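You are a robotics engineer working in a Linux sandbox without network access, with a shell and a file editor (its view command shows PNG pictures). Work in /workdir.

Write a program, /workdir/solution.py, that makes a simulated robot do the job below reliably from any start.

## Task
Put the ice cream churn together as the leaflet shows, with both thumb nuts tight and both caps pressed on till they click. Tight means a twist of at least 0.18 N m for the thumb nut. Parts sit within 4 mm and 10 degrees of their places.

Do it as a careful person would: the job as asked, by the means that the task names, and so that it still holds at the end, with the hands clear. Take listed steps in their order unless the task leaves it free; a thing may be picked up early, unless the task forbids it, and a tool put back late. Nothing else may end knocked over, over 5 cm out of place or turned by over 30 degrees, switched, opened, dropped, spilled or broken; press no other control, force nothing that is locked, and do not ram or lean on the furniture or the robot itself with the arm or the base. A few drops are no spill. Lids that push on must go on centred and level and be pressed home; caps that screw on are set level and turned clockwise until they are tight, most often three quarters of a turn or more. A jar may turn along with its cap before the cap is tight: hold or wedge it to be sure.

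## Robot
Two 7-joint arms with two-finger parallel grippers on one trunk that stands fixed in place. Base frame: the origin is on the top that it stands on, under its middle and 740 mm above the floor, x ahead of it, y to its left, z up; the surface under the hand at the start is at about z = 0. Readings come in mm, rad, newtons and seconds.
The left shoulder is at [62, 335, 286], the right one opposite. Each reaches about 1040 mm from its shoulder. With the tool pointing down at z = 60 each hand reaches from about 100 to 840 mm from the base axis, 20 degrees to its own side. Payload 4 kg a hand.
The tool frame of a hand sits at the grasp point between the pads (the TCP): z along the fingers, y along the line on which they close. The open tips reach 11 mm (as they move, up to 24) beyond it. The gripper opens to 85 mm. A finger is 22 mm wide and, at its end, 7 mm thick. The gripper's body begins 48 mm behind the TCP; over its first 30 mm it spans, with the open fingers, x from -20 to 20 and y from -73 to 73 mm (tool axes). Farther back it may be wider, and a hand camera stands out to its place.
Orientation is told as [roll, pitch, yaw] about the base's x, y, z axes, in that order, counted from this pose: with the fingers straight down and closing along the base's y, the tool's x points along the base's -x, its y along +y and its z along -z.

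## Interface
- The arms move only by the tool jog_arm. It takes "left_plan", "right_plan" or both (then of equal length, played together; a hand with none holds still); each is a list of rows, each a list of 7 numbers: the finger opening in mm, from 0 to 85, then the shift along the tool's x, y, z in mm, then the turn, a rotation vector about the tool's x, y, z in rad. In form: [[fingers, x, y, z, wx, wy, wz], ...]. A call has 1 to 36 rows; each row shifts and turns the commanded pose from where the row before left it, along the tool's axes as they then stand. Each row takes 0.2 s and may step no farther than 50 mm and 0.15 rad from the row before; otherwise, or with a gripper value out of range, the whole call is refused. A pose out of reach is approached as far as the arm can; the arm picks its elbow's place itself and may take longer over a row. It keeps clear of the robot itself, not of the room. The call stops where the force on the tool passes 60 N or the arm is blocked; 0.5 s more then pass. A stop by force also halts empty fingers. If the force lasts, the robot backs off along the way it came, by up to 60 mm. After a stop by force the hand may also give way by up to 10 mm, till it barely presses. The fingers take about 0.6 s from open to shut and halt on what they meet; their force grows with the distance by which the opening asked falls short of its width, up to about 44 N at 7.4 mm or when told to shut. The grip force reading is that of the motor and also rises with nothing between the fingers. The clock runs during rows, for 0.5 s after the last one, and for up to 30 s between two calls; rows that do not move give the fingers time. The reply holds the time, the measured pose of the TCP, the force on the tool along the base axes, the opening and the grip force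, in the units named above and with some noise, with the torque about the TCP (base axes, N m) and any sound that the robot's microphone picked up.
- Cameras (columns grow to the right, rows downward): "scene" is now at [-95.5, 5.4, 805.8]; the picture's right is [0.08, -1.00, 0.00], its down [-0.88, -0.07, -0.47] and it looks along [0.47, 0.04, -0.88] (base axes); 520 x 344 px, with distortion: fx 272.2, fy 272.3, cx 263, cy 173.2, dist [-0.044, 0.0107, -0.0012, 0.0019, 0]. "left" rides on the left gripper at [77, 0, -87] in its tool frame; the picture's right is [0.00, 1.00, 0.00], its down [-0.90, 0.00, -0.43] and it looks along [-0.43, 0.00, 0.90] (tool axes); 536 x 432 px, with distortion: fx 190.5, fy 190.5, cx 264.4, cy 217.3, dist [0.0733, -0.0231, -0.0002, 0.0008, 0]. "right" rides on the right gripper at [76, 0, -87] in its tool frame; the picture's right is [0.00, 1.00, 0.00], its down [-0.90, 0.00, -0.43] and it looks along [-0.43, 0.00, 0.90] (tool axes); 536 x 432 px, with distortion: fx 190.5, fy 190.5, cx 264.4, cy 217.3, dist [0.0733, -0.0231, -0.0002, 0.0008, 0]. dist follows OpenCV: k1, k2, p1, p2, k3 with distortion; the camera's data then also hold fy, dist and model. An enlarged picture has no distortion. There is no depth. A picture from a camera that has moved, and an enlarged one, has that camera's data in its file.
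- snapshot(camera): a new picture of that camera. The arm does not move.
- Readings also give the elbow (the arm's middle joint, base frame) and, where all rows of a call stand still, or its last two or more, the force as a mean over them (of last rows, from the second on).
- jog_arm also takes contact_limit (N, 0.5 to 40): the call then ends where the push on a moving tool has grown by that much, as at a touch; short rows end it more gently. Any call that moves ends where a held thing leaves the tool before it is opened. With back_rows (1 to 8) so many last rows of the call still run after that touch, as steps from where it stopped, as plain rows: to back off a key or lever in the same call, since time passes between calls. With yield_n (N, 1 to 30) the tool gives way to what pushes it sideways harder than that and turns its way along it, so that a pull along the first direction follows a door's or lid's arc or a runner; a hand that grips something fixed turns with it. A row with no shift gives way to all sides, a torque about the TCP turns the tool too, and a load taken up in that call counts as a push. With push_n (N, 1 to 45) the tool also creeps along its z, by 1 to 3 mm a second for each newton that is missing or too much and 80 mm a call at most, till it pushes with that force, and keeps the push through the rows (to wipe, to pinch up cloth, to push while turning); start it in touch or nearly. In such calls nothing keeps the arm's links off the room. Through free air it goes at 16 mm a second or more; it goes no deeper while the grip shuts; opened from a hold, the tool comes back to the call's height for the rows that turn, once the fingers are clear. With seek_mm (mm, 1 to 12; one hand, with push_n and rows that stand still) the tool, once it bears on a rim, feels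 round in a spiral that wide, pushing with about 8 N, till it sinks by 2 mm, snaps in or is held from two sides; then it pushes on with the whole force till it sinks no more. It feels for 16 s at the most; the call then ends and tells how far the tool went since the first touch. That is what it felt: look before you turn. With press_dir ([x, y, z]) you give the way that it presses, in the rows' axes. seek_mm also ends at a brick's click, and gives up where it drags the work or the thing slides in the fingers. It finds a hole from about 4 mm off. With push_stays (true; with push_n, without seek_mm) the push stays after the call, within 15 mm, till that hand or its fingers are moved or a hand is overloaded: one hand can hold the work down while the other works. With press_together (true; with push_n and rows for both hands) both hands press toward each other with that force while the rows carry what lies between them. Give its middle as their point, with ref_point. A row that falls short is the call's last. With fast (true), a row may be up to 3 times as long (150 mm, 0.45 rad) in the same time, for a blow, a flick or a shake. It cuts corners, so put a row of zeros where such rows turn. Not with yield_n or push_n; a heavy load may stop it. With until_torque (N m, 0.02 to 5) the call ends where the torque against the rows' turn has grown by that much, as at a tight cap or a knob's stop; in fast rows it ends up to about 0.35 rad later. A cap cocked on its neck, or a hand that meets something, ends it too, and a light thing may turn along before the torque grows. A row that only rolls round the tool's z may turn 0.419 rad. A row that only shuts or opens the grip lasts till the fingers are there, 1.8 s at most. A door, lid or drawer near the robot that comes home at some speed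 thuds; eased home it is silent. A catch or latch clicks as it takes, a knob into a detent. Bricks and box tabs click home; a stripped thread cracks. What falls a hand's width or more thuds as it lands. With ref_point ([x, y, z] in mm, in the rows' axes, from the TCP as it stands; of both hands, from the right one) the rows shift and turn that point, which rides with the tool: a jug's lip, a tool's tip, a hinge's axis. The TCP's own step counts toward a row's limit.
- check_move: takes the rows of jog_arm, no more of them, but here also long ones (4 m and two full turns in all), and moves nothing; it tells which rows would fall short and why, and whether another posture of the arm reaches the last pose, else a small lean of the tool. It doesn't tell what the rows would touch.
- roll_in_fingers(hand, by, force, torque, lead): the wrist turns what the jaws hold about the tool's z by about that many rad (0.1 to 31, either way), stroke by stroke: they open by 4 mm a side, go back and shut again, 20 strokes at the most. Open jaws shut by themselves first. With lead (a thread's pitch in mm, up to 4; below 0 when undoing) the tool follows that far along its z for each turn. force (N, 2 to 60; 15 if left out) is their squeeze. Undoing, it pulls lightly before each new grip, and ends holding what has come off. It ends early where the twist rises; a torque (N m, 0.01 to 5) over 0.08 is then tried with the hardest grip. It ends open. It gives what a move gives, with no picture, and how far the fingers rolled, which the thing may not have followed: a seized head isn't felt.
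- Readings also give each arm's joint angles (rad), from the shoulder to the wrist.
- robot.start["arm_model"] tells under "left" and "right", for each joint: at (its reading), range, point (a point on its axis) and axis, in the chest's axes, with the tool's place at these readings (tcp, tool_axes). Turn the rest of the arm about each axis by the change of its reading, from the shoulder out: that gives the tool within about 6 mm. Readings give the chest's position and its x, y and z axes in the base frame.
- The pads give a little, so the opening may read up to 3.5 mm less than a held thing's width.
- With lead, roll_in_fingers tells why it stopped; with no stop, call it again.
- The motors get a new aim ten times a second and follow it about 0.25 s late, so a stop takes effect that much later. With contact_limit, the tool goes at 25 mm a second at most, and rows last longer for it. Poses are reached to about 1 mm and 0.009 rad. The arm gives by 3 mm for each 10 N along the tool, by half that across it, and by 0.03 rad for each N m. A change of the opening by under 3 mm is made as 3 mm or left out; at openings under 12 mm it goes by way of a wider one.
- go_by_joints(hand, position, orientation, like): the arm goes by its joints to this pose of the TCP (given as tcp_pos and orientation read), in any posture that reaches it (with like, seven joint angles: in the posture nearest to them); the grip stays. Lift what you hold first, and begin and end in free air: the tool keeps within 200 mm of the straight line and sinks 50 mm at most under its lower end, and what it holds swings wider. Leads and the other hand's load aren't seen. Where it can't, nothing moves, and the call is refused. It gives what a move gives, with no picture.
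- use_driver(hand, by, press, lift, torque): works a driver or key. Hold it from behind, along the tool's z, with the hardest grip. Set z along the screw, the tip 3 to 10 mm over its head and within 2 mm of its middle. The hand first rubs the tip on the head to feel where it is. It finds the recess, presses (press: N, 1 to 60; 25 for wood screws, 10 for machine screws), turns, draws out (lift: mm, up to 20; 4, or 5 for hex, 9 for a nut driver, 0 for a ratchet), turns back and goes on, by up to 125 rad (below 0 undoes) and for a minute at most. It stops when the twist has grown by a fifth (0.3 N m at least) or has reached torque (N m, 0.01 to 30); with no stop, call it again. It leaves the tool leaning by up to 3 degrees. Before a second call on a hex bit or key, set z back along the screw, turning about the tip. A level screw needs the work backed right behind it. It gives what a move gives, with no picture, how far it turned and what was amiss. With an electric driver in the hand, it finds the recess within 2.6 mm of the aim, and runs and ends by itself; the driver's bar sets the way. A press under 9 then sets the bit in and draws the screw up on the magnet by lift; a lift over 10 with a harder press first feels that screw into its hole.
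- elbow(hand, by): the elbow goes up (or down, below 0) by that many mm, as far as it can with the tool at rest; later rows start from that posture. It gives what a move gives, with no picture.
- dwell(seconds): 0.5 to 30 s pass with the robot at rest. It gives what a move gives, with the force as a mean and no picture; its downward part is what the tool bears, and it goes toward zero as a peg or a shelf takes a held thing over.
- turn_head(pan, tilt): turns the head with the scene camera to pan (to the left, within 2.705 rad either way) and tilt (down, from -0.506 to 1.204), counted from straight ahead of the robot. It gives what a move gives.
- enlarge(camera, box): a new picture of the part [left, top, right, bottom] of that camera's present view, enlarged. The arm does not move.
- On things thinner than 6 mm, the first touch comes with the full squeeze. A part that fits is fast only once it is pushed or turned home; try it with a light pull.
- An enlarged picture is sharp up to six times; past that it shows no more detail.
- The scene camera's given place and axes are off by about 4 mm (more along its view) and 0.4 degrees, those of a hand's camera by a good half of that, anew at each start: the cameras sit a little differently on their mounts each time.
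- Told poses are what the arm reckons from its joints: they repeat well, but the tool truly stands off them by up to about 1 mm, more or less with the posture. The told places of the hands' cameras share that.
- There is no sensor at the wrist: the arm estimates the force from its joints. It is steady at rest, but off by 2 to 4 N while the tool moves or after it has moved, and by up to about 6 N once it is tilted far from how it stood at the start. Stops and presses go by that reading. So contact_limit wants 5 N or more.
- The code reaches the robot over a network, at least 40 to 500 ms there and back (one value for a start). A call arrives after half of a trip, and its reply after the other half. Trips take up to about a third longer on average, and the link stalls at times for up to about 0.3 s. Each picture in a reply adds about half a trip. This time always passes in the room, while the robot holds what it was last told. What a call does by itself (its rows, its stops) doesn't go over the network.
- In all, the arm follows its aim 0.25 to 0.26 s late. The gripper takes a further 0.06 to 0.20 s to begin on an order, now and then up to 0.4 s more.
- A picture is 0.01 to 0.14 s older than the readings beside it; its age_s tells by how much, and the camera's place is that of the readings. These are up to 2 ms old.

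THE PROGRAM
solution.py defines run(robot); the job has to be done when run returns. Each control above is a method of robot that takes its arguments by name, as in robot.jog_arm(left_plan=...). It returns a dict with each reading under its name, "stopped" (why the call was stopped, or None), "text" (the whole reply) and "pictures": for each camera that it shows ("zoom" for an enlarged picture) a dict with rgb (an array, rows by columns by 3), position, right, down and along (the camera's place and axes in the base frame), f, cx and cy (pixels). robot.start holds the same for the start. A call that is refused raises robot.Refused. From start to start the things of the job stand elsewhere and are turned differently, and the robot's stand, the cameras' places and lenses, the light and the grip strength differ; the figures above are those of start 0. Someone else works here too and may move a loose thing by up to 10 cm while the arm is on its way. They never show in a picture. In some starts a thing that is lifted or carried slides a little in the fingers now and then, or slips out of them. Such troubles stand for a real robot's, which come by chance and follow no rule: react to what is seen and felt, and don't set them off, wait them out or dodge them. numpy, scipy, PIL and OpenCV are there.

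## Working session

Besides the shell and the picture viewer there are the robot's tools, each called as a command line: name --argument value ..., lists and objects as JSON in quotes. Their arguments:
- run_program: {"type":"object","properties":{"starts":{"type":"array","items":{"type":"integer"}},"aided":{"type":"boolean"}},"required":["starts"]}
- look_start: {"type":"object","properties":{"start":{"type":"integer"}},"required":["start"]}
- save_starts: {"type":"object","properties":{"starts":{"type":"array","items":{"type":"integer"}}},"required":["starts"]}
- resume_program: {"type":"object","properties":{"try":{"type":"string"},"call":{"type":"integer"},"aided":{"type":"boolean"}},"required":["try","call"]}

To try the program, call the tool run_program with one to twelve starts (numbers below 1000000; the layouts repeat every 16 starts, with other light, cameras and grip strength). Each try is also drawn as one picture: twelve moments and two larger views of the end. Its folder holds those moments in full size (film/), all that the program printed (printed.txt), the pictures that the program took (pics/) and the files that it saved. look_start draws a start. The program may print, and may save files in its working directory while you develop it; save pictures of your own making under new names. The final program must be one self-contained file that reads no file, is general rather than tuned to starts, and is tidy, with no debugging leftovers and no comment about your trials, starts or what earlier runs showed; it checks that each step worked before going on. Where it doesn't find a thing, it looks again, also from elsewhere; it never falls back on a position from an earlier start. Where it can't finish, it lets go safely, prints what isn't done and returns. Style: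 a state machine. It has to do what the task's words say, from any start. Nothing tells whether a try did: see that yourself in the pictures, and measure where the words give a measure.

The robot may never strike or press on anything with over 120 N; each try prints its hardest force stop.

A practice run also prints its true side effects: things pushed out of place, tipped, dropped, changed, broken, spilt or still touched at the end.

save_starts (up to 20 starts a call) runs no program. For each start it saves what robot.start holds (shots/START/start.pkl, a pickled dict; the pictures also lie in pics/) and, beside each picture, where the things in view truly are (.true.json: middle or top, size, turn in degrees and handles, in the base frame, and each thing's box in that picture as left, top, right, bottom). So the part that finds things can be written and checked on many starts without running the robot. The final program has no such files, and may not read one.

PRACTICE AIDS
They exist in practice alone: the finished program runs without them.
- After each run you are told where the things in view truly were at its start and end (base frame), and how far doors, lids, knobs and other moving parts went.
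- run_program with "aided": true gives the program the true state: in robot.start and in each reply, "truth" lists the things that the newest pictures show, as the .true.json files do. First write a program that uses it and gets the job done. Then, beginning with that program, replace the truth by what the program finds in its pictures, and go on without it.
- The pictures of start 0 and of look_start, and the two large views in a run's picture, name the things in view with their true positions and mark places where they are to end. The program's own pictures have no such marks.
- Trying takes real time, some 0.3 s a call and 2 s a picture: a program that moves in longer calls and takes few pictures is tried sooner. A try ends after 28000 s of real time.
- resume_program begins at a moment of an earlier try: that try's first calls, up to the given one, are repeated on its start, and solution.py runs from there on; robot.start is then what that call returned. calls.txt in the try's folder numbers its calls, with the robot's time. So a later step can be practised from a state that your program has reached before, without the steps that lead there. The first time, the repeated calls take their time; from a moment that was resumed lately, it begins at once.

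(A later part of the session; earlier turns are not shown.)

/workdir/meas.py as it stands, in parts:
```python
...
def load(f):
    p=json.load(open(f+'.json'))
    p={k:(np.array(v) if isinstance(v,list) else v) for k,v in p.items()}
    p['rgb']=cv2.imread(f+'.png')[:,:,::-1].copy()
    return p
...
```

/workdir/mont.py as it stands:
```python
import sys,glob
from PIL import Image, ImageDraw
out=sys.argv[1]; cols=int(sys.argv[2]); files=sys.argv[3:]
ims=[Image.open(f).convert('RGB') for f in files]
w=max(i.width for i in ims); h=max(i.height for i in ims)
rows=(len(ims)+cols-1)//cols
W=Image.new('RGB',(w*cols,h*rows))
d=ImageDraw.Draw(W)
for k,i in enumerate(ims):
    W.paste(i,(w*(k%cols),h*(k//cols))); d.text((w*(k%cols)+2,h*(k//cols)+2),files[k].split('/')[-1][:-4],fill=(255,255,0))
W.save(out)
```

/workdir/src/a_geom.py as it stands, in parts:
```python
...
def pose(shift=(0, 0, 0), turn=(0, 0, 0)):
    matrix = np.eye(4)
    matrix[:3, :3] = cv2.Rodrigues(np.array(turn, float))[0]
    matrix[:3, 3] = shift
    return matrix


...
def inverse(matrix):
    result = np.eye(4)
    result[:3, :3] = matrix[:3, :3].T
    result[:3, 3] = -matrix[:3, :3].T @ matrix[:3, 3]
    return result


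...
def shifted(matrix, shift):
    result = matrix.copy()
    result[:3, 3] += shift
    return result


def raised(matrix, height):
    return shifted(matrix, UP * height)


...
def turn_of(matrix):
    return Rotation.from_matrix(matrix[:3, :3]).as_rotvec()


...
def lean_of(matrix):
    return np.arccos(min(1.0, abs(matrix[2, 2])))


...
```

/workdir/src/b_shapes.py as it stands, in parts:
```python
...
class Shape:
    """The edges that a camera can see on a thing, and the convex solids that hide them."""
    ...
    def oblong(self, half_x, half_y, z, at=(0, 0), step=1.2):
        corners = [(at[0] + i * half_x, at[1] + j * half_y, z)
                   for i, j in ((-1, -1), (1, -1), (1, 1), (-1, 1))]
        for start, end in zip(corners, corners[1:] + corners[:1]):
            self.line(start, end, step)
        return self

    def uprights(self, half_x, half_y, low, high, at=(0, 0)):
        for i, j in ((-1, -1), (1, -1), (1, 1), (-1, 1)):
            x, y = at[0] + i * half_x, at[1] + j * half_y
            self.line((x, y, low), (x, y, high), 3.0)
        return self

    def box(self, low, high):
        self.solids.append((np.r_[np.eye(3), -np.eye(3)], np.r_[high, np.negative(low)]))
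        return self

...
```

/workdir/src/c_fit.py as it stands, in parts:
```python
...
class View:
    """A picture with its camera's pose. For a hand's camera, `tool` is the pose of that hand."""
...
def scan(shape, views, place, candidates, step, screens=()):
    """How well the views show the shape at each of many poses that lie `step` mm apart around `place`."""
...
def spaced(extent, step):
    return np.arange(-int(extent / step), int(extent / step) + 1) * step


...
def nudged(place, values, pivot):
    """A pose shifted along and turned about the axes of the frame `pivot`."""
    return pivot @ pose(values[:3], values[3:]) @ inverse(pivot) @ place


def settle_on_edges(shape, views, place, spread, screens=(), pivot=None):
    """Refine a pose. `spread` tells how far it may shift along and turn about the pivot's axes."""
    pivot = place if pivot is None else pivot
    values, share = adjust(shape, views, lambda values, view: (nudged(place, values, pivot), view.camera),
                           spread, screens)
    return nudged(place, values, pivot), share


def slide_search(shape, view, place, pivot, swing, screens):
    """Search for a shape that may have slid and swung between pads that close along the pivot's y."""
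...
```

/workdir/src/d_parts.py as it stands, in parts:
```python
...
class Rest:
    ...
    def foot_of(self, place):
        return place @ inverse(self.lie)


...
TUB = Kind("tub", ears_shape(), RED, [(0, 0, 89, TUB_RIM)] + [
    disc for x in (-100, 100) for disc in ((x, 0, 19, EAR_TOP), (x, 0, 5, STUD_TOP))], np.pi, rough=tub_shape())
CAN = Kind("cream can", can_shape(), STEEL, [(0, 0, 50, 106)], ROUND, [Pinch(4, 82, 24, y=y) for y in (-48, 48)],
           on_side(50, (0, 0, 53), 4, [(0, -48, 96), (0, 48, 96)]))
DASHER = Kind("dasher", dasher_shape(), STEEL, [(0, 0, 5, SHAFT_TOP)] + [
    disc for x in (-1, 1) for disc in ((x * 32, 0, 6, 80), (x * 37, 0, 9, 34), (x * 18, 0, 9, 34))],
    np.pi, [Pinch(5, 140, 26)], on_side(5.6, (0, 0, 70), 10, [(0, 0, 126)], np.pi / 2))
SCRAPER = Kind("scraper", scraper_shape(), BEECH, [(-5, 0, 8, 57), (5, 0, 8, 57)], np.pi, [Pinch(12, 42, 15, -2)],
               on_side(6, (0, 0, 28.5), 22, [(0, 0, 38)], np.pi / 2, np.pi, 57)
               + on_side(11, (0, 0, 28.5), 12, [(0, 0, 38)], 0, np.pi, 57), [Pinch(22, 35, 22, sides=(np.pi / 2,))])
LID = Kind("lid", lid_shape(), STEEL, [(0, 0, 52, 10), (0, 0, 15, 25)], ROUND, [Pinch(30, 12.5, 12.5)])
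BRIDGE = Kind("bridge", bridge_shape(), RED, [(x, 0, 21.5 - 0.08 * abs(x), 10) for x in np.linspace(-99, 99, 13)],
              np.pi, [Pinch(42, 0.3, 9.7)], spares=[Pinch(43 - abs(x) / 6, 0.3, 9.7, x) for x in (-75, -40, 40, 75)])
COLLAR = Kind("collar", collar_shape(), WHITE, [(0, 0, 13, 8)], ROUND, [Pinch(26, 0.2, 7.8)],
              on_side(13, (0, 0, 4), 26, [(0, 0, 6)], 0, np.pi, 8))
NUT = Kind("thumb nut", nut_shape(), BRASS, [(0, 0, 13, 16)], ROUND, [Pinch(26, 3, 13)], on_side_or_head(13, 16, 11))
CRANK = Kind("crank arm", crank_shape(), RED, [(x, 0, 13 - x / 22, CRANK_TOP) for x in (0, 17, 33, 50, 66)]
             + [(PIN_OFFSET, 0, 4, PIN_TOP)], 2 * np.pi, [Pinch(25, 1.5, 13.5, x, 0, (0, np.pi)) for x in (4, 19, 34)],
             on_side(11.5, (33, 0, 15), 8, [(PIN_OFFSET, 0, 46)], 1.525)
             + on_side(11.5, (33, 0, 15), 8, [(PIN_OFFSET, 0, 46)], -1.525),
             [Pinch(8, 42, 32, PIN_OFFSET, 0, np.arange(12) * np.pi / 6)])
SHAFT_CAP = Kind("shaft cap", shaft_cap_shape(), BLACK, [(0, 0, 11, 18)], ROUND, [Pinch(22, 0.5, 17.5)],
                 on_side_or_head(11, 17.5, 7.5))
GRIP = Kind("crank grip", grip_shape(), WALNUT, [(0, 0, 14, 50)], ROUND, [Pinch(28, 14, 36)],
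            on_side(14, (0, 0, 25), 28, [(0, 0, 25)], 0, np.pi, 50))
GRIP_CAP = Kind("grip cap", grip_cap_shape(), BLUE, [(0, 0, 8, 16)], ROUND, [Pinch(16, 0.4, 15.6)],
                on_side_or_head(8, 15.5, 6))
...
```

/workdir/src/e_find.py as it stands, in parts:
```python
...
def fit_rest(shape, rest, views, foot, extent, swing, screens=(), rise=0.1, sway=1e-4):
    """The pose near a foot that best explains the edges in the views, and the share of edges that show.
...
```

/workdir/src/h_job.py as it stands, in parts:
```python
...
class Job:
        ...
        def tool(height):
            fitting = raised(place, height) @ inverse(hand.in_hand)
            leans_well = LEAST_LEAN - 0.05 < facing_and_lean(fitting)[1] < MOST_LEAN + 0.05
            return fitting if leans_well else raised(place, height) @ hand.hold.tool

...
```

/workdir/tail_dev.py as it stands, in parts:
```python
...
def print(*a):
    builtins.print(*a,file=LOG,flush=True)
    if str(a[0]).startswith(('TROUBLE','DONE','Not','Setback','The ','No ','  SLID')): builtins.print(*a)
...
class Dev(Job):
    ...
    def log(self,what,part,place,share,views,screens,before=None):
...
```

```bash
cd /workdir && cat dev.py | head -30; cat src/b_shapes.py | sed -n 1,254p
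```

```text
import json,glob,os,pickle
import numpy as np, cv2
src=''.join(open(f).read() for f in sorted(glob.glob('/workdir/src/[a-y]_*.py')))
exec(src)
def loadpic(f):
    f=f[:-4] if f.endswith('.png') else f
    p=json.load(open(f+'.json'))
    p={k:(np.array(v) if isinstance(v,list) else v) for k,v in p.items()}
    p['rgb']=cv2.imread(f+'.png')[:,:,::-1].copy()
    return p
def draw(shape,place,view,screens=(),k=1,im=None,col=(0,255,0)):
    if im is None: im=cv2.resize(view.rgb[:,:,::-1],None,fx=k,fy=k,interpolation=cv2.INTER_CUBIC)
    e=Edges(shape,place,view,screens)
    for u,v in e.pixels: cv2.circle(im,(int(((u+.5)*k-.5)*16),int(((v+.5)*k-.5)*16)),12,col,-1,cv2.LINE_AA,4)
    return im
from meas import sheet
np.set_printoptions(precision=3,suppress=True,linewidth=160)
def things(s):
    out=[]
    for c in ('scene','left','right'):
        for t in json.load(open(f'/workdir/shots/{s}/pics/000_{c}.true.json'))['things']:
            if not any(o['name']==t['name'] and o['centre']==t['centre'] for o in out): out.append(t)
    return out
def start_of(s): return pickle.load(open(f'/workdir/shots/{s}/start.pkl','rb'))
# ---------------------------------------------------------------------------------- shapes

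class Shape:
    """The edges that a camera can see on a thing, and the convex solids that hide them."""

    def __init__(self):
        self.points, self.tangents, self.flanks, self.solids = [], [], [], []
        self.walls = []

    def ring(self, radius, z, at=(0, 0), span=(0, 2 * np.pi), step=1.2):
        count = int(np.clip(radius * (span[1] - span[0]) / step, 10, 90))
        angle = span[0] + (np.arange(count) + 0.5) * (span[1] - span[0]) / count
        cos, sin = np.cos(angle), np.sin(angle)
        self.points.append(np.c_[at[0] + radius * cos, at[1] + radius * sin, np.full(count, z)])
        self.tangents.append(np.c_[-sin, cos, np.zeros(count)])
        return self

    def line(self, start, end, step=1.2):
        start, end = np.array(start, float), np.array(end, float)
        length = np.linalg.norm(end - start)
        count = int(np.clip(length / step, 3, 24))
        self.points.append(start + np.outer((np.arange(count) + 1) / (count + 1), end - start))
        self.tangents.append(np.tile((end - start) / length, (count, 1)))
        return self

    def oblong(self, half_x, half_y, z, at=(0, 0), step=1.2):
        corners = [(at[0] + i * half_x, at[1] + j * half_y, z)
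                   for i, j in ((-1, -1), (1, -1), (1, 1), (-1, 1))]
        for start, end in zip(corners, corners[1:] + corners[:1]):
            self.line(start, end, step)
        return self

    def uprights(self, half_x, half_y, low, high, at=(0, 0)):
        for i, j in ((-1, -1), (1, -1), (1, 1), (-1, 1)):
            x, y = at[0] + i * half_x, at[1] + j * half_y
            self.line((x, y, low), (x, y, high), 3.0)
        return self

    def box(self, low, high):
        self.solids.append((np.r_[np.eye(3), -np.eye(3)], np.r_[high, np.negative(low)]))
        return self

    def prism(self, corners, low, high):
        corners = np.array(corners, float)
        sides = np.roll(corners, -1, 0) - corners
        normals = np.c_[sides[:, 1], -sides[:, 0]] / np.linalg.norm(sides, axis=1)[:, None]
        self.solids.append((np.r_[np.c_[normals, np.zeros(len(corners))], [UP, -UP]],
                            np.r_[(normals * corners).sum(1), high, -low]))
        return self

    def turned(self, profile, at=(0, 0), flanks=True):
        """A round body with a convex profile of (radius, z), from the bottom up."""
        angle = np.arange(32) * np.pi / 16
        normals, offsets = [[UP, -UP]], [[profile[-1][1], -profile[0][1]]]
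        for (r0, z0), (r1, z1) in zip(profile, profile[1:]):
            slope = (r0 - r1) / (z1 - z0)
            normal = np.c_[np.cos(angle), np.sin(angle), np.full(32, slope)] / np.hypot(1, slope)
            rim = np.c_[at[0] + r0 * np.cos(angle), at[1] + r0 * np.sin(angle), np.full(32, z0)]
            normals.append(normal)
            offsets.append((normal * rim).sum(1))
            if flanks and z1 - z0 > 3:
                self.flanks.append((np.array(at, float), r0, z0, r1, z1))
        self.solids.append((np.concatenate(normals), np.concatenate(offsets)))
        return self

    def wall(self, inner, outer, height):
        """The wall of an open round vessel."""
        self.walls.append((inner, outer, height))
        return self

    def including(self, other, place):
        """Take in the edges of another shape that stands on this one."""
        self.points += [apply(place, points) for points in other.points]
        self.tangents += [tangents @ place[:3, :3].T for tangents in other.tangents]
        self.flanks += [(apply(place, (*at, 0))[:2], r0, z0 + place[2, 3], r1, z1 + place[2, 3])
                        for at, r0, z0, r1, z1 in other.flanks]
        return self

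    def outline(self, eye, screens=(), margin=0.6):
        """Points and tangents of the edges seen from the eye; screens are (shape, pose) in the way."""
        contour = Shape()
        for at, r0, z0, r1, z1 in self.flanks:
            offset = eye[:2] - at
            reach = (r0 + (r1 - r0) * (eye[2] - z0) / (z1 - z0)) / max(np.linalg.norm(offset), 1e-6)
            if abs(reach) < 0.6:
                for sign in (-1, 1):
                    way = heading(np.arctan2(offset[1], offset[0]) + sign * np.arccos(reach))[:2]
                    contour.line((*(at + r0 * way), z0), (*(at + r1 * way), z1), 2.0)
        points = np.concatenate(self.points + contour.points)
        tangents = np.concatenate(self.tangents + contour.tangents)
        seen = ~self.hides(points, eye, -0.2)
        for shape, place in screens:
            back = inverse(place)
            seen &= ~shape.hides(apply(back, points), apply(back, eye), margin)
        return points[seen], tangents[seen]

    def hides(self, points, eye, margin):
        """Which of the lines from the points to the eye pass through one of the solids."""
        hidden = np.zeros(len(points), bool)
        for normals, offsets in self.solids:
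            room = offsets + margin - points @ normals.T
            rate = (eye - points) @ normals.T
            crossing = room / np.where(np.abs(rate) < 1e-9, 1e-9, rate)
            leave = np.where(rate > -1e-9, crossing, 1.0).min(1)
            enter = np.where(rate <= -1e-9, crossing, 0.0).max(1)
            hidden |= np.maximum(enter, 0.0) < np.minimum(leave, 1.0)
        for inner, outer, height in self.walls:
            ways, distances = eye - points, np.linalg.norm(points[:, :2], axis=1)
            radii = np.select([distances < inner - 1, distances > outer + 1], [inner - 1, outer + 1],
                              (inner + outer) / 2)
            lengths = np.maximum((ways[:, :2] ** 2).sum(1), 1e-9)
            nearest = -(points[:, :2] * ways[:, :2]).sum(1) / lengths
            halves = np.sqrt(np.maximum(nearest ** 2 - (distances ** 2 - radii ** 2) / lengths, 0))
            for crossing in (nearest - halves, nearest + halves):
                below_rim = points[:, 2] + crossing * ways[:, 2] < height
                hidden |= (halves > 0) & (crossing > 0) & (crossing < 1) & below_rim
        return hidden


STUD_OFFSET, STUD_TOP, EAR_TOP, TUB_RIM, TUB_FLOOR = 99.0, 162.0, 138.0, 122.0, 12.0
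BLADE_OFFSET, BLADE_TOP, BAR_TOP, SHAFT_TOP = 32.0, 80.0, 34.0, 166.0
SOCKET_TOP, PIN_OFFSET, PIN_TOP, CRANK_TOP = 27.0, 66.0, 74.0, 15.0
THREAD_PITCH, THREAD_LENGTH, RACK_TOP = 1.0, 6.0, 22.0
RACK_PLACES = [upright(x, 0, z, np.pi / 2) for x, z in ((0, 0), (105, RACK_TOP), (165, RACK_TOP))]


def ears_shape():
    shape = Shape()
    for sign in (-1, 1):
        stud, ear = (sign * STUD_OFFSET, 0), (sign * 100.25, 0)
        shape.oblong(12.75, 15, EAR_TOP, ear).ring(2.0, STUD_TOP, stud)
        shape.turned([(3, EAR_TOP), (3, STUD_TOP - 1.5), (2, STUD_TOP)], stud)
        shape.box((ear[0] - 12.75, -15, TUB_RIM), (ear[0] + 12.75, 15, EAR_TOP))
    return shape


def tub_shape():
    return ears_shape().ring(78, TUB_RIM).ring(88, TUB_RIM).wall(78, 88, TUB_RIM)


def rack_shape():
    shape = Shape().oblong(130, 30, RACK_TOP, (80, 0)).including(dasher_shape(), RACK_PLACES[0])
    return shape.including(scraper_shape(), RACK_PLACES[1]).including(scraper_shape(), RACK_PLACES[2])


def can_shape():
    shape = Shape().ring(46.9, 105.6).ring(49.6, 105.6)
    return shape.ring(5.5, SOCKET_TOP, step=1.0).ring(10.3, SOCKET_TOP, step=2.0).wall(47, 50, 105.6)


def dasher_shape():
    shape = Shape().oblong(2.7, 1.2, SHAFT_TOP, step=0.5).oblong(4, 2.5, SHAFT_TOP - 3.1, step=0.8)
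    shape.uprights(4, 2.5, 139, SHAFT_TOP - 3.1).box((-4, -2.5, 138), (4, 2.5, SHAFT_TOP - 3.1))
    shape.turned([(5, BAR_TOP), (5, 136)])
    shape.oblong(44, 6, BAR_TOP, step=2.5).box((-44, -6, BAR_TOP - 8), (44, 6, BAR_TOP))
    for sign in (-1, 1):
        x = sign * BLADE_OFFSET
        shape.oblong(3.9, 0.7, BLADE_TOP, (x, 0), 0.8).oblong(5, 2, BLADE_TOP - 4, (x, 0))
        shape.box((x - 5, -2, BAR_TOP), (x + 5, 2, BLADE_TOP - 4))
    return shape


def scraper_shape():
    shape = Shape().oblong(5.4, 2.35, 57, step=0.8).oblong(11, 5.9, 57).oblong(11, 5.5, 0.3, step=0.5)
    return shape.uprights(10.3, 5.95, 0, 57).box((-10.5, -5.4, 0), (10.5, 5.4, 57))


def lid_shape():
    shape = Shape().ring(6.05, 25, step=0.7).ring(14.5, 25).ring(51.9, 9.4, step=4)
    return shape.turned([(15, 11), (15, 25)], flanks=False).turned([(51, 6), (51, 9)], flanks=False)


def bridge_shape():
    shape = Shape().ring(5.9, 9.8)
    for sign in (-1, 1):
        at = (sign * STUD_OFFSET, 0)
        shape.ring(3.55, 9.8, at).ring(12.9, 9.8, at, (-sign * np.pi / 2, np.pi - sign * np.pi / 2), 2.5)
        for side in (-1, 1):
            shape.line((0, side * 21.2, 9.8), (at[0], side * 12.9, 9.8), 5)
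    return shape.prism([(-111, -11), (0, -21), (111, -11), (111, 11), (0, 21), (-111, 11)], 0, 9.8)


def collar_shape():
    shape = Shape().ring(5.45, 8, step=0.7).ring(13, 7.6).ring(13, 0.9)
    return shape.turned([(13, 0), (13, 7.6)])


def nut_shape():
    shape = Shape().ring(3.3, 16, step=0.5).ring(12.15, 16).ring(13.15, 15).ring(13.15, 4.8)
    return shape.turned([(13.15, 4.8), (13.15, 15), (12.15, 16)])


def crank_shape():
    top = CRANK_TOP - 0.1
    shape = Shape().oblong(4.1, 2.6, top, step=0.6).ring(13, top, span=(np.pi / 2, 1.5 * np.pi))
    shape.ring(10, top, (PIN_OFFSET, 0), (-np.pi / 2, np.pi / 2))
    for side in (-1, 1):
        shape.line((0, side * 13, top), (PIN_OFFSET, side * 10, top), 3)
    shape.ring(1.5, PIN_TOP, (PIN_OFFSET, 0))
    shape.turned([(4, top), (4, PIN_TOP - 4), (1.5, PIN_TOP)], (PIN_OFFSET, 0))
    return shape.prism([(-11, -12), (74, -9), (74, 9), (-11, 12)], 0, top)


def grip_shape():
    shape = Shape().ring(4.5, 50, step=0.6).ring(10.5, 50)
    return shape.turned([(10.5, 0), (12.9, 8), (13.9, 25), (12.9, 42), (10.5, 50)])


def shaft_cap_shape():
    shape = Shape().ring(8.3, 17).ring(11, 10.4).ring(11, 0.9)
    return shape.turned([(11, 0.9), (11, 10.4), (8.3, 17)])


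def grip_cap_shape():
    shape = Shape().ring(6.05, 15, step=0.8).ring(8.05, 8.4, step=0.8).ring(8.05, 1, step=0.8)
    return shape.turned([(8.05, 1), (8.05, 8.4), (6.05, 15)])


def fingertip(gap):
    """How far the finger tips reach beyond the TCP at this opening."""
    return np.sqrt(57.15 ** 2 - (gap / 2 - 4.9) ** 2) - 32.6


def gripper_blocks(gap):
    """The corners of boxes that make up a hand, in the tool's frame."""
    tip = fingertip(gap)
    spans = [((-half, half), (sign * (gap / 2 + inner), sign * (gap / 2 + outer)), (low, high))
             for sign in (-1, 1) for inner, outer, half, low, high in
             ((0.6, 7, 11, tip - 37.5, tip), (7, 16, 8, tip - 45, tip - 6), (1, 36, 18, -90, tip - 39))]
    return [np.array(list(product(*span))) for span in spans + [((-20, 20), (-45, 45), (-100, -48))]]


def gripper_shape(gap):
    shape = Shape()
    for corners in gripper_blocks(gap):
        shape.box(corners.min(0), corners.max(0))
    return shape


def gripper_hull(gap):
    """Points on the outside of a hand, its camera and its wrist, in the tool's frame."""
    tip, points = fingertip(gap), []
    for half, y, z in ((11, gap / 2, tip), (11, gap / 2 + 7, tip), (8, gap / 2 + 15, tip - 7),
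                       (14, gap / 2 + 23, tip - 39), (15, gap / 2 + 34, -40), (20, 0, -48), (20, 20, -48),
                       (15, 58 + gap / 6, -57), (15, 63 + gap / 9, -76)):
        points += [(x, sign * y, z) for x in (-half, 0, half) for sign in (-1, 1)]
    for x, half, z in ((-54, 17, -81), (-35, 17, -81), (62, 13, -91), (85, 13, -81), (98, 13, -102),
                       (80, 45, -122), (80, 45, -165)):
        points += [(x, y, z) for y in (-half, 0, half)]
    for radius, z in ((36, -85), (42, -140), (46, -200), (48, -260), (52, -320)):
        points += [radius * heading(angle) + UP * z for angle in np.arange(12) * np.pi / 6]
    return np.array(points, float)
```

```bash
cd /workdir && cat > x1.py <<'E'
from dev import *
import time,re
def view_of(d):
    v=View.__new__(View); v.__dict__.update(d); v.blurred={}; return v
KINDS={k.name:k for k in (TUB,CAN,DASHER,SCRAPER,LID,BRIDGE,COLLAR,NUT,CRANK,SHAFT_CAP,GRIP,GRIP_CAP)}
def recs(run): return pickle.load(open(glob.glob(f'/workdir/runs/{run}*/records.pkl')[0],'rb'))
def slide2(shape, view, place, pivot, swing, twist, screens):
    for extent, step, swing, turn, twist, fine in ((10, 1.25, swing, 0.04, twist, 0.02), (2, 0.5, 0.08, 0.015, min(twist,0.02), 0.006)):
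        turns = [nudged(place, (0, 0, 0, 0, pitch, yaw), pivot) for pitch in spaced(swing, turn) for yaw in spaced(twist, fine)]
        shifts = np.array([pose(pivot[:3, :3] @ (x, 0, z))-np.eye(4) for x in spaced(extent, step) for z in spaced(extent, step)])
        candidates=(np.array(turns)[:,None]+shifts).reshape(-1,4,4)
        place = candidates[scan(shape, [view], place, candidates, step, screens).argmax()]
    return place
if __name__=='__main__':
  for run,ns in (('040_start37',(57,58,59,62,63,64,67,69,72,74)),('039_start40',(50,))):
    for r in recs(run):
        n,what,name,place,share,vd,before,scr=r
        if n not in ns: continue
        v=view_of(vd); screens=[(KINDS[k].rough,p) for k,p in scr]; t=time.time()
        pivot=before@pose((0,0,5))
        s=slide2(BRIDGE.shape,v,before,pivot,0.2,0.09,screens)
        s,sh=settle_on_edges(BRIDGE.shape,[v],s,(1,.3,1,.004,.03,.02),screens,pivot)
        d=inverse(before)@s
        print(n,round(share,2),'->',round(sh,2),'moved',(s-place)[:3,3].round(1),np.degrees(turn_of(d)).round(1),round(time.time()-t,1))
E
python3 x1.py
```

```text
57 0.22 -> 0.76 moved [ 0.9 -0.2 -3.7] [ 0.  0. -2.] 0.5
58 0.23 -> 0.7 moved [ 0.8 -0.1 -3.7] [ 0.1  0.4 -1.9] 0.4
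59 0.27 -> 0.74 moved [ 0.4  0.1 -3.4] [ 0.1  0.3 -1.9] 0.4
62 0.28 -> 0.74 moved [ 1.1  0.1 -3.3] [ 0.1  0.8 -1.9] 0.4
63 0.15 -> 0.74 moved [ 0.5  0.5 -6.4] [ 0.1  0.7 -3.2] 0.4
64 0.13 -> 0.73 moved [ 0.8  0.4 -6.3] [ 0.1 -0.1 -3.1] 0.4
67 0.22 -> 0.75 moved [ 2.8 -0.  -6.2] [ 0.1 -0.6 -3. ] 0.4
69 0.2 -> 0.72 moved [ 3.3 -0.1 -6.2] [ 0.1 -0.4 -3. ] 0.4
72 0.29 -> 0.52 moved [ 3.3 -0.1 -6.2] [ 0.1 -1.  -2.8] 0.4
74 0.14 -> 0.55 moved [ 2.7 -0.1 -4.3] [ 0.1 10.6 -3.1] 0.4
50 0.34 -> 0.81 moved [ 0.  -0.1 -1.9] [-0.  -0.1  1.7] 0.3
```

```bash
cd /workdir && python3 mont.py m.png 3 runs/040_start37/fit021.jpg runs/040_start37/fit022.jpg runs/040_start37/fit025.jpg runs/040_start38/fit023.jpg runs/040_start38/fit025.jpg runs/040_start37/fit042.jpg; grep -h "locate scraper" runs/03[89]*/log.txt runs/040*/log.txt | awk '{print $4}' | sort -n | tr '\n' ' '
```

```text
0.31 0.31 0.34 0.35 0.41 0.42 0.44 0.47 0.49 0.49 0.5 0.51 0.51 0.52 0.52 0.53 0.53 0.53 0.53 0.54 0.55 0.55 0.55 0.56 0.57 0.57 0.57 0.57 0.58 0.58 0.58 0.59 0.59 0.6 0.6 0.6 0.6 0.6 0.61 0.61 0.61 0.63 0.63 0.63 0.63 0.63 0.63 0.63 0.64 0.64 0.64 0.65 0.66 0.66 0.67 0.68 0.68 0.68 0.69 0.7 0.7 0.7 0.7 0.72 0.72 0.73 0.73 0.73 0.76 
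```

View /workdir/m.png

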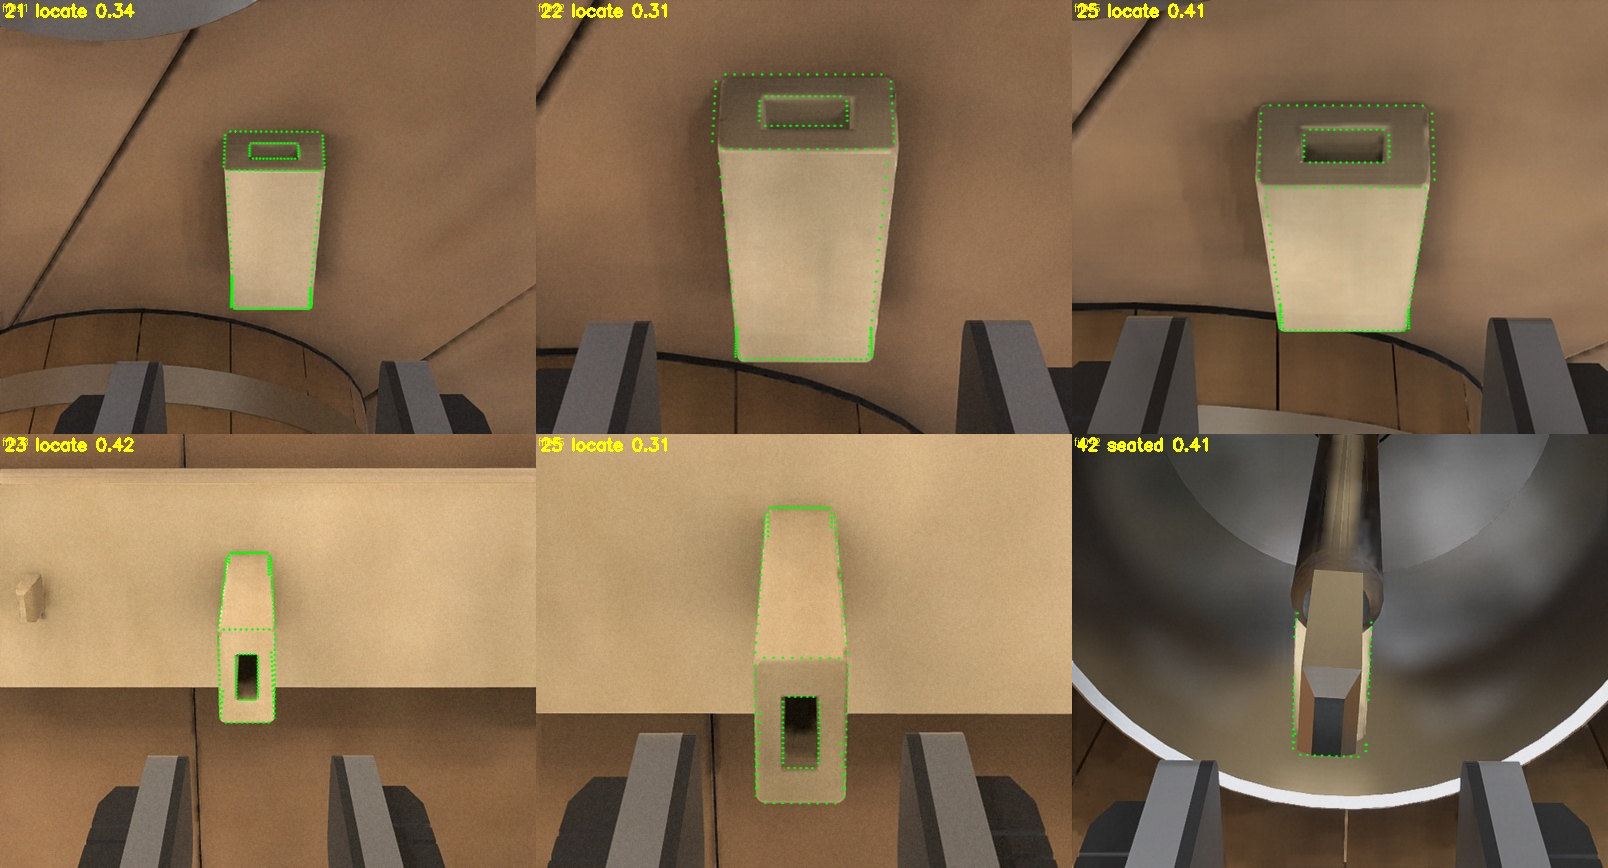

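```bash
cd /workdir && cat > x2.py <<'E'
from x1 import *
def shape_a(hx,hy):
    shape = Shape().oblong(5.4, 2.35, 57, step=0.8).oblong(11, 5.9, 57).oblong(11, 5.5, 0.3, step=0.5)
    return shape.uprights(hx,hy, 0, 57).box((-10.5, -5.4, 0), (10.5, 5.4, 57))
def shape_b(r,fs=0.5):
    shape = Shape().oblong(5.4, 2.35, 57, step=0.8).oblong(11, 5.9, 57).oblong(11, 5.5, 0.3, step=fs)
    for i,j in product((-1,1),repeat=2): shape.flanks.append((np.array([i*(11-r),j*(6-r)]),r,0,r,57))
    return shape.box((-10.5, -5.4, 0), (10.5, 5.4, 57))
shapes={'now':SCRAPER.shape,'10.8':shape_a(10.8,5.8),'r1.2':shape_b(1.2),'r1.2s':shape_b(1.2,1.2),'r.8s':shape_b(.8,1.2)}
res={k:[] for k in shapes}; empty={k:[] for k in shapes}
for run in ('038','039','040_start37','040_start38','040_start42','040_start45'):
  for d in glob.glob(f'runs/{run}*'):
    err={int(m[1]):np.array([float(x) for x in m[2].split()]) for l in open(d+'/log.txt') for m in [re.match(r'\[(\d+)\] locate scraper.*true-mine \[(.*?)\]',l)] if m}
    for n,what,name,place,share,vd,before,scr in pickle.load(open(d+'/records.pkl','rb')):
        if what!='locate' or name!='scraper' or n not in err or abs(err[n]).max()>3: continue
        v=view_of(vd); rest=min(SCRAPER.rests,key=lambda r:lean_of(r.foot_of(place))+(r.foot_of(place)[2,2]<0)*9)
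        for k,s in shapes.items():
            p,sh=fit_rest(s,rest,[v],rest.foot_of(place),3,0.05)
            e=err[n]-(p-place)[:3,3]
            res[k].append((SCRAPER.rests.index(rest),sh,np.hypot(*e[:2])))
            foot=rest.foot_of(place); off=v.camera[:3,0]*(1,1,0)*33
            empty[k].append(fit_rest(s,rest,[v],shifted(foot,off),8,0.3)[1])
for k,r in res.items():
    r=np.array(r)
    for lying in (0,1):
        q=r[(r[:,0]>0)==lying]; print(k,lying,len(q),'share',np.percentile(q[:,1],[0,10,50]).round(2),'err',np.percentile(q[:,2],[50,90,100]).round(2))
    print('   empty',np.percentile(empty[k],[50,90,100]).round(2))
E
python3 x2.py
```

```text
now 0 64 share [0.32 0.51 0.61] err [0.72 1.34 1.87]
now 1 5 share [0.34 0.35 0.37] err [0.58 1.09 1.2 ]
   empty [0.05 0.09 0.1 ]
10.8 0 64 share [0.38 0.48 0.59] err [0.74 1.36 1.91]
10.8 1 5 share [0.55 0.56 0.61] err [0.57 0.9  0.91]
   empty [0.04 0.09 0.11]
r1.2 0 64 share [0.33 0.52 0.61] err [0.72 1.35 1.87]
r1.2 1 5 share [0.54 0.56 0.61] err [0.6  0.87 0.87]
   empty [0.05 0.08 0.11]
r1.2s 0 64 share [0.46 0.56 0.63] err [0.76 1.36 1.87]
r1.2s 1 5 share [0.54 0.54 0.61] err [0.62 0.85 0.86]
   empty [0.05 0.09 0.11]
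r.8s 0 64 share [0.46 0.56 0.62] err [0.74 1.35 1.87]
r.8s 1 5 share [0.53 0.54 0.61] err [0.6  0.85 0.86]
   empty [0.05 0.08 0.1 ]
```

```bash
cd /workdir && cat > x3.py <<'E'
from x1 import *
def shape_b(r,fs=0.5):
    shape = Shape().oblong(5.4, 2.35, 57, step=0.8).oblong(11, 5.9, 57).oblong(11, 5.5, 0.3, step=fs)
    for i,j in product((-1,1),repeat=2): shape.flanks.append((np.array([i*(11-r),j*(6-r)]),r,0,r,57))
    return shape.box((-10.5, -5.4, 0), (10.5, 5.4, 57))
shapes={'now':SCRAPER.shape,'r1.2s':shape_b(1.2,1.2),'r1.2m':shape_b(1.2,.8)}
res={(w,k):[] for k in shapes for w in('held','seated')}
for run in ('038','039','040'):
  for d in glob.glob(f'runs/{run}*'):
    err={int(m[1]):np.array([float(x) for x in m[2].split()]) for l in open(d+'/log.txt') for m in [re.match(r'\[(\d+)\] \w+ scraper.*true-mine \[(.*?)\]',l)] if m}
    for n,what,name,place,share,vd,before,scr in pickle.load(open(d+'/records.pkl','rb')):
        if what=='locate' or name!='scraper' or n not in err or abs(err[n][:2]).max()>3: continue
        v=view_of(vd); screens=[(KINDS[k].rough,p) for k,p in scr]
        for k,s in shapes.items():
            if what=='held':
                pivot=v.tool@pose((0,0,15)); spread=(1,.3,1,.004,.03,.003)
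                p,sh=settle_on_edges(s,[v],place,spread,screens,pivot)
                q=slide_search(s,v,raised(place,3),pivot,.2,screens); q,sh2=settle_on_edges(s,[v],q,spread,screens,pivot)
                res[what,k].append((sh,np.hypot(*(err[n]-(p-place)[:3,3])[:2]),abs(q[2,3]-p[2,3])))
            else:
                p,sh=fit_rest(s,SCRAPER.standing,[v],place,3,.06,screens,1.5,.01)
                res[what,k].append((sh,np.hypot(*(err[n]-(p-place)[:3,3])[:2]),abs(err[n][2]-(p-place)[2,3])))
for k,q in res.items():
    q=np.array(q); print(k,len(q),'share',np.percentile(q[:,0],[0,10,50]).round(2),'err',np.percentile(q[:,1],[50,90,100]).round(2),'dz',np.percentile(q[:,2],[50,90,100]).round(2))
E
python3 x3.py
```

```text
('held', 'now') 86 share [0.   0.46 0.59] err [0.78 1.66 3.04] dz [ 0.74  3.92 16.9 ]
('seated', 'now') 32 share [0.18 0.28 0.69] err [1.53 3.89 5.4 ] dz [ 2.53 15.79 23.65]
('held', 'r1.2s') 86 share [0.01 0.4  0.59] err [0.78 1.69 2.98] dz [ 0.97  3.35 16.65]
('seated', 'r1.2s') 32 share [0.18 0.28 0.61] err [1.46 3.87 5.16] dz [ 2.4  16.17 23.4 ]
('held', 'r1.2m') 86 share [0.01 0.45 0.59] err [0.79 1.66 2.98] dz [ 0.92  3.67 16.65]
('seated', 'r1.2m') 32 share [0.18 0.27 0.61] err [1.46 3.87 5.16] dz [ 2.41 15.78 23.4 ]
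```

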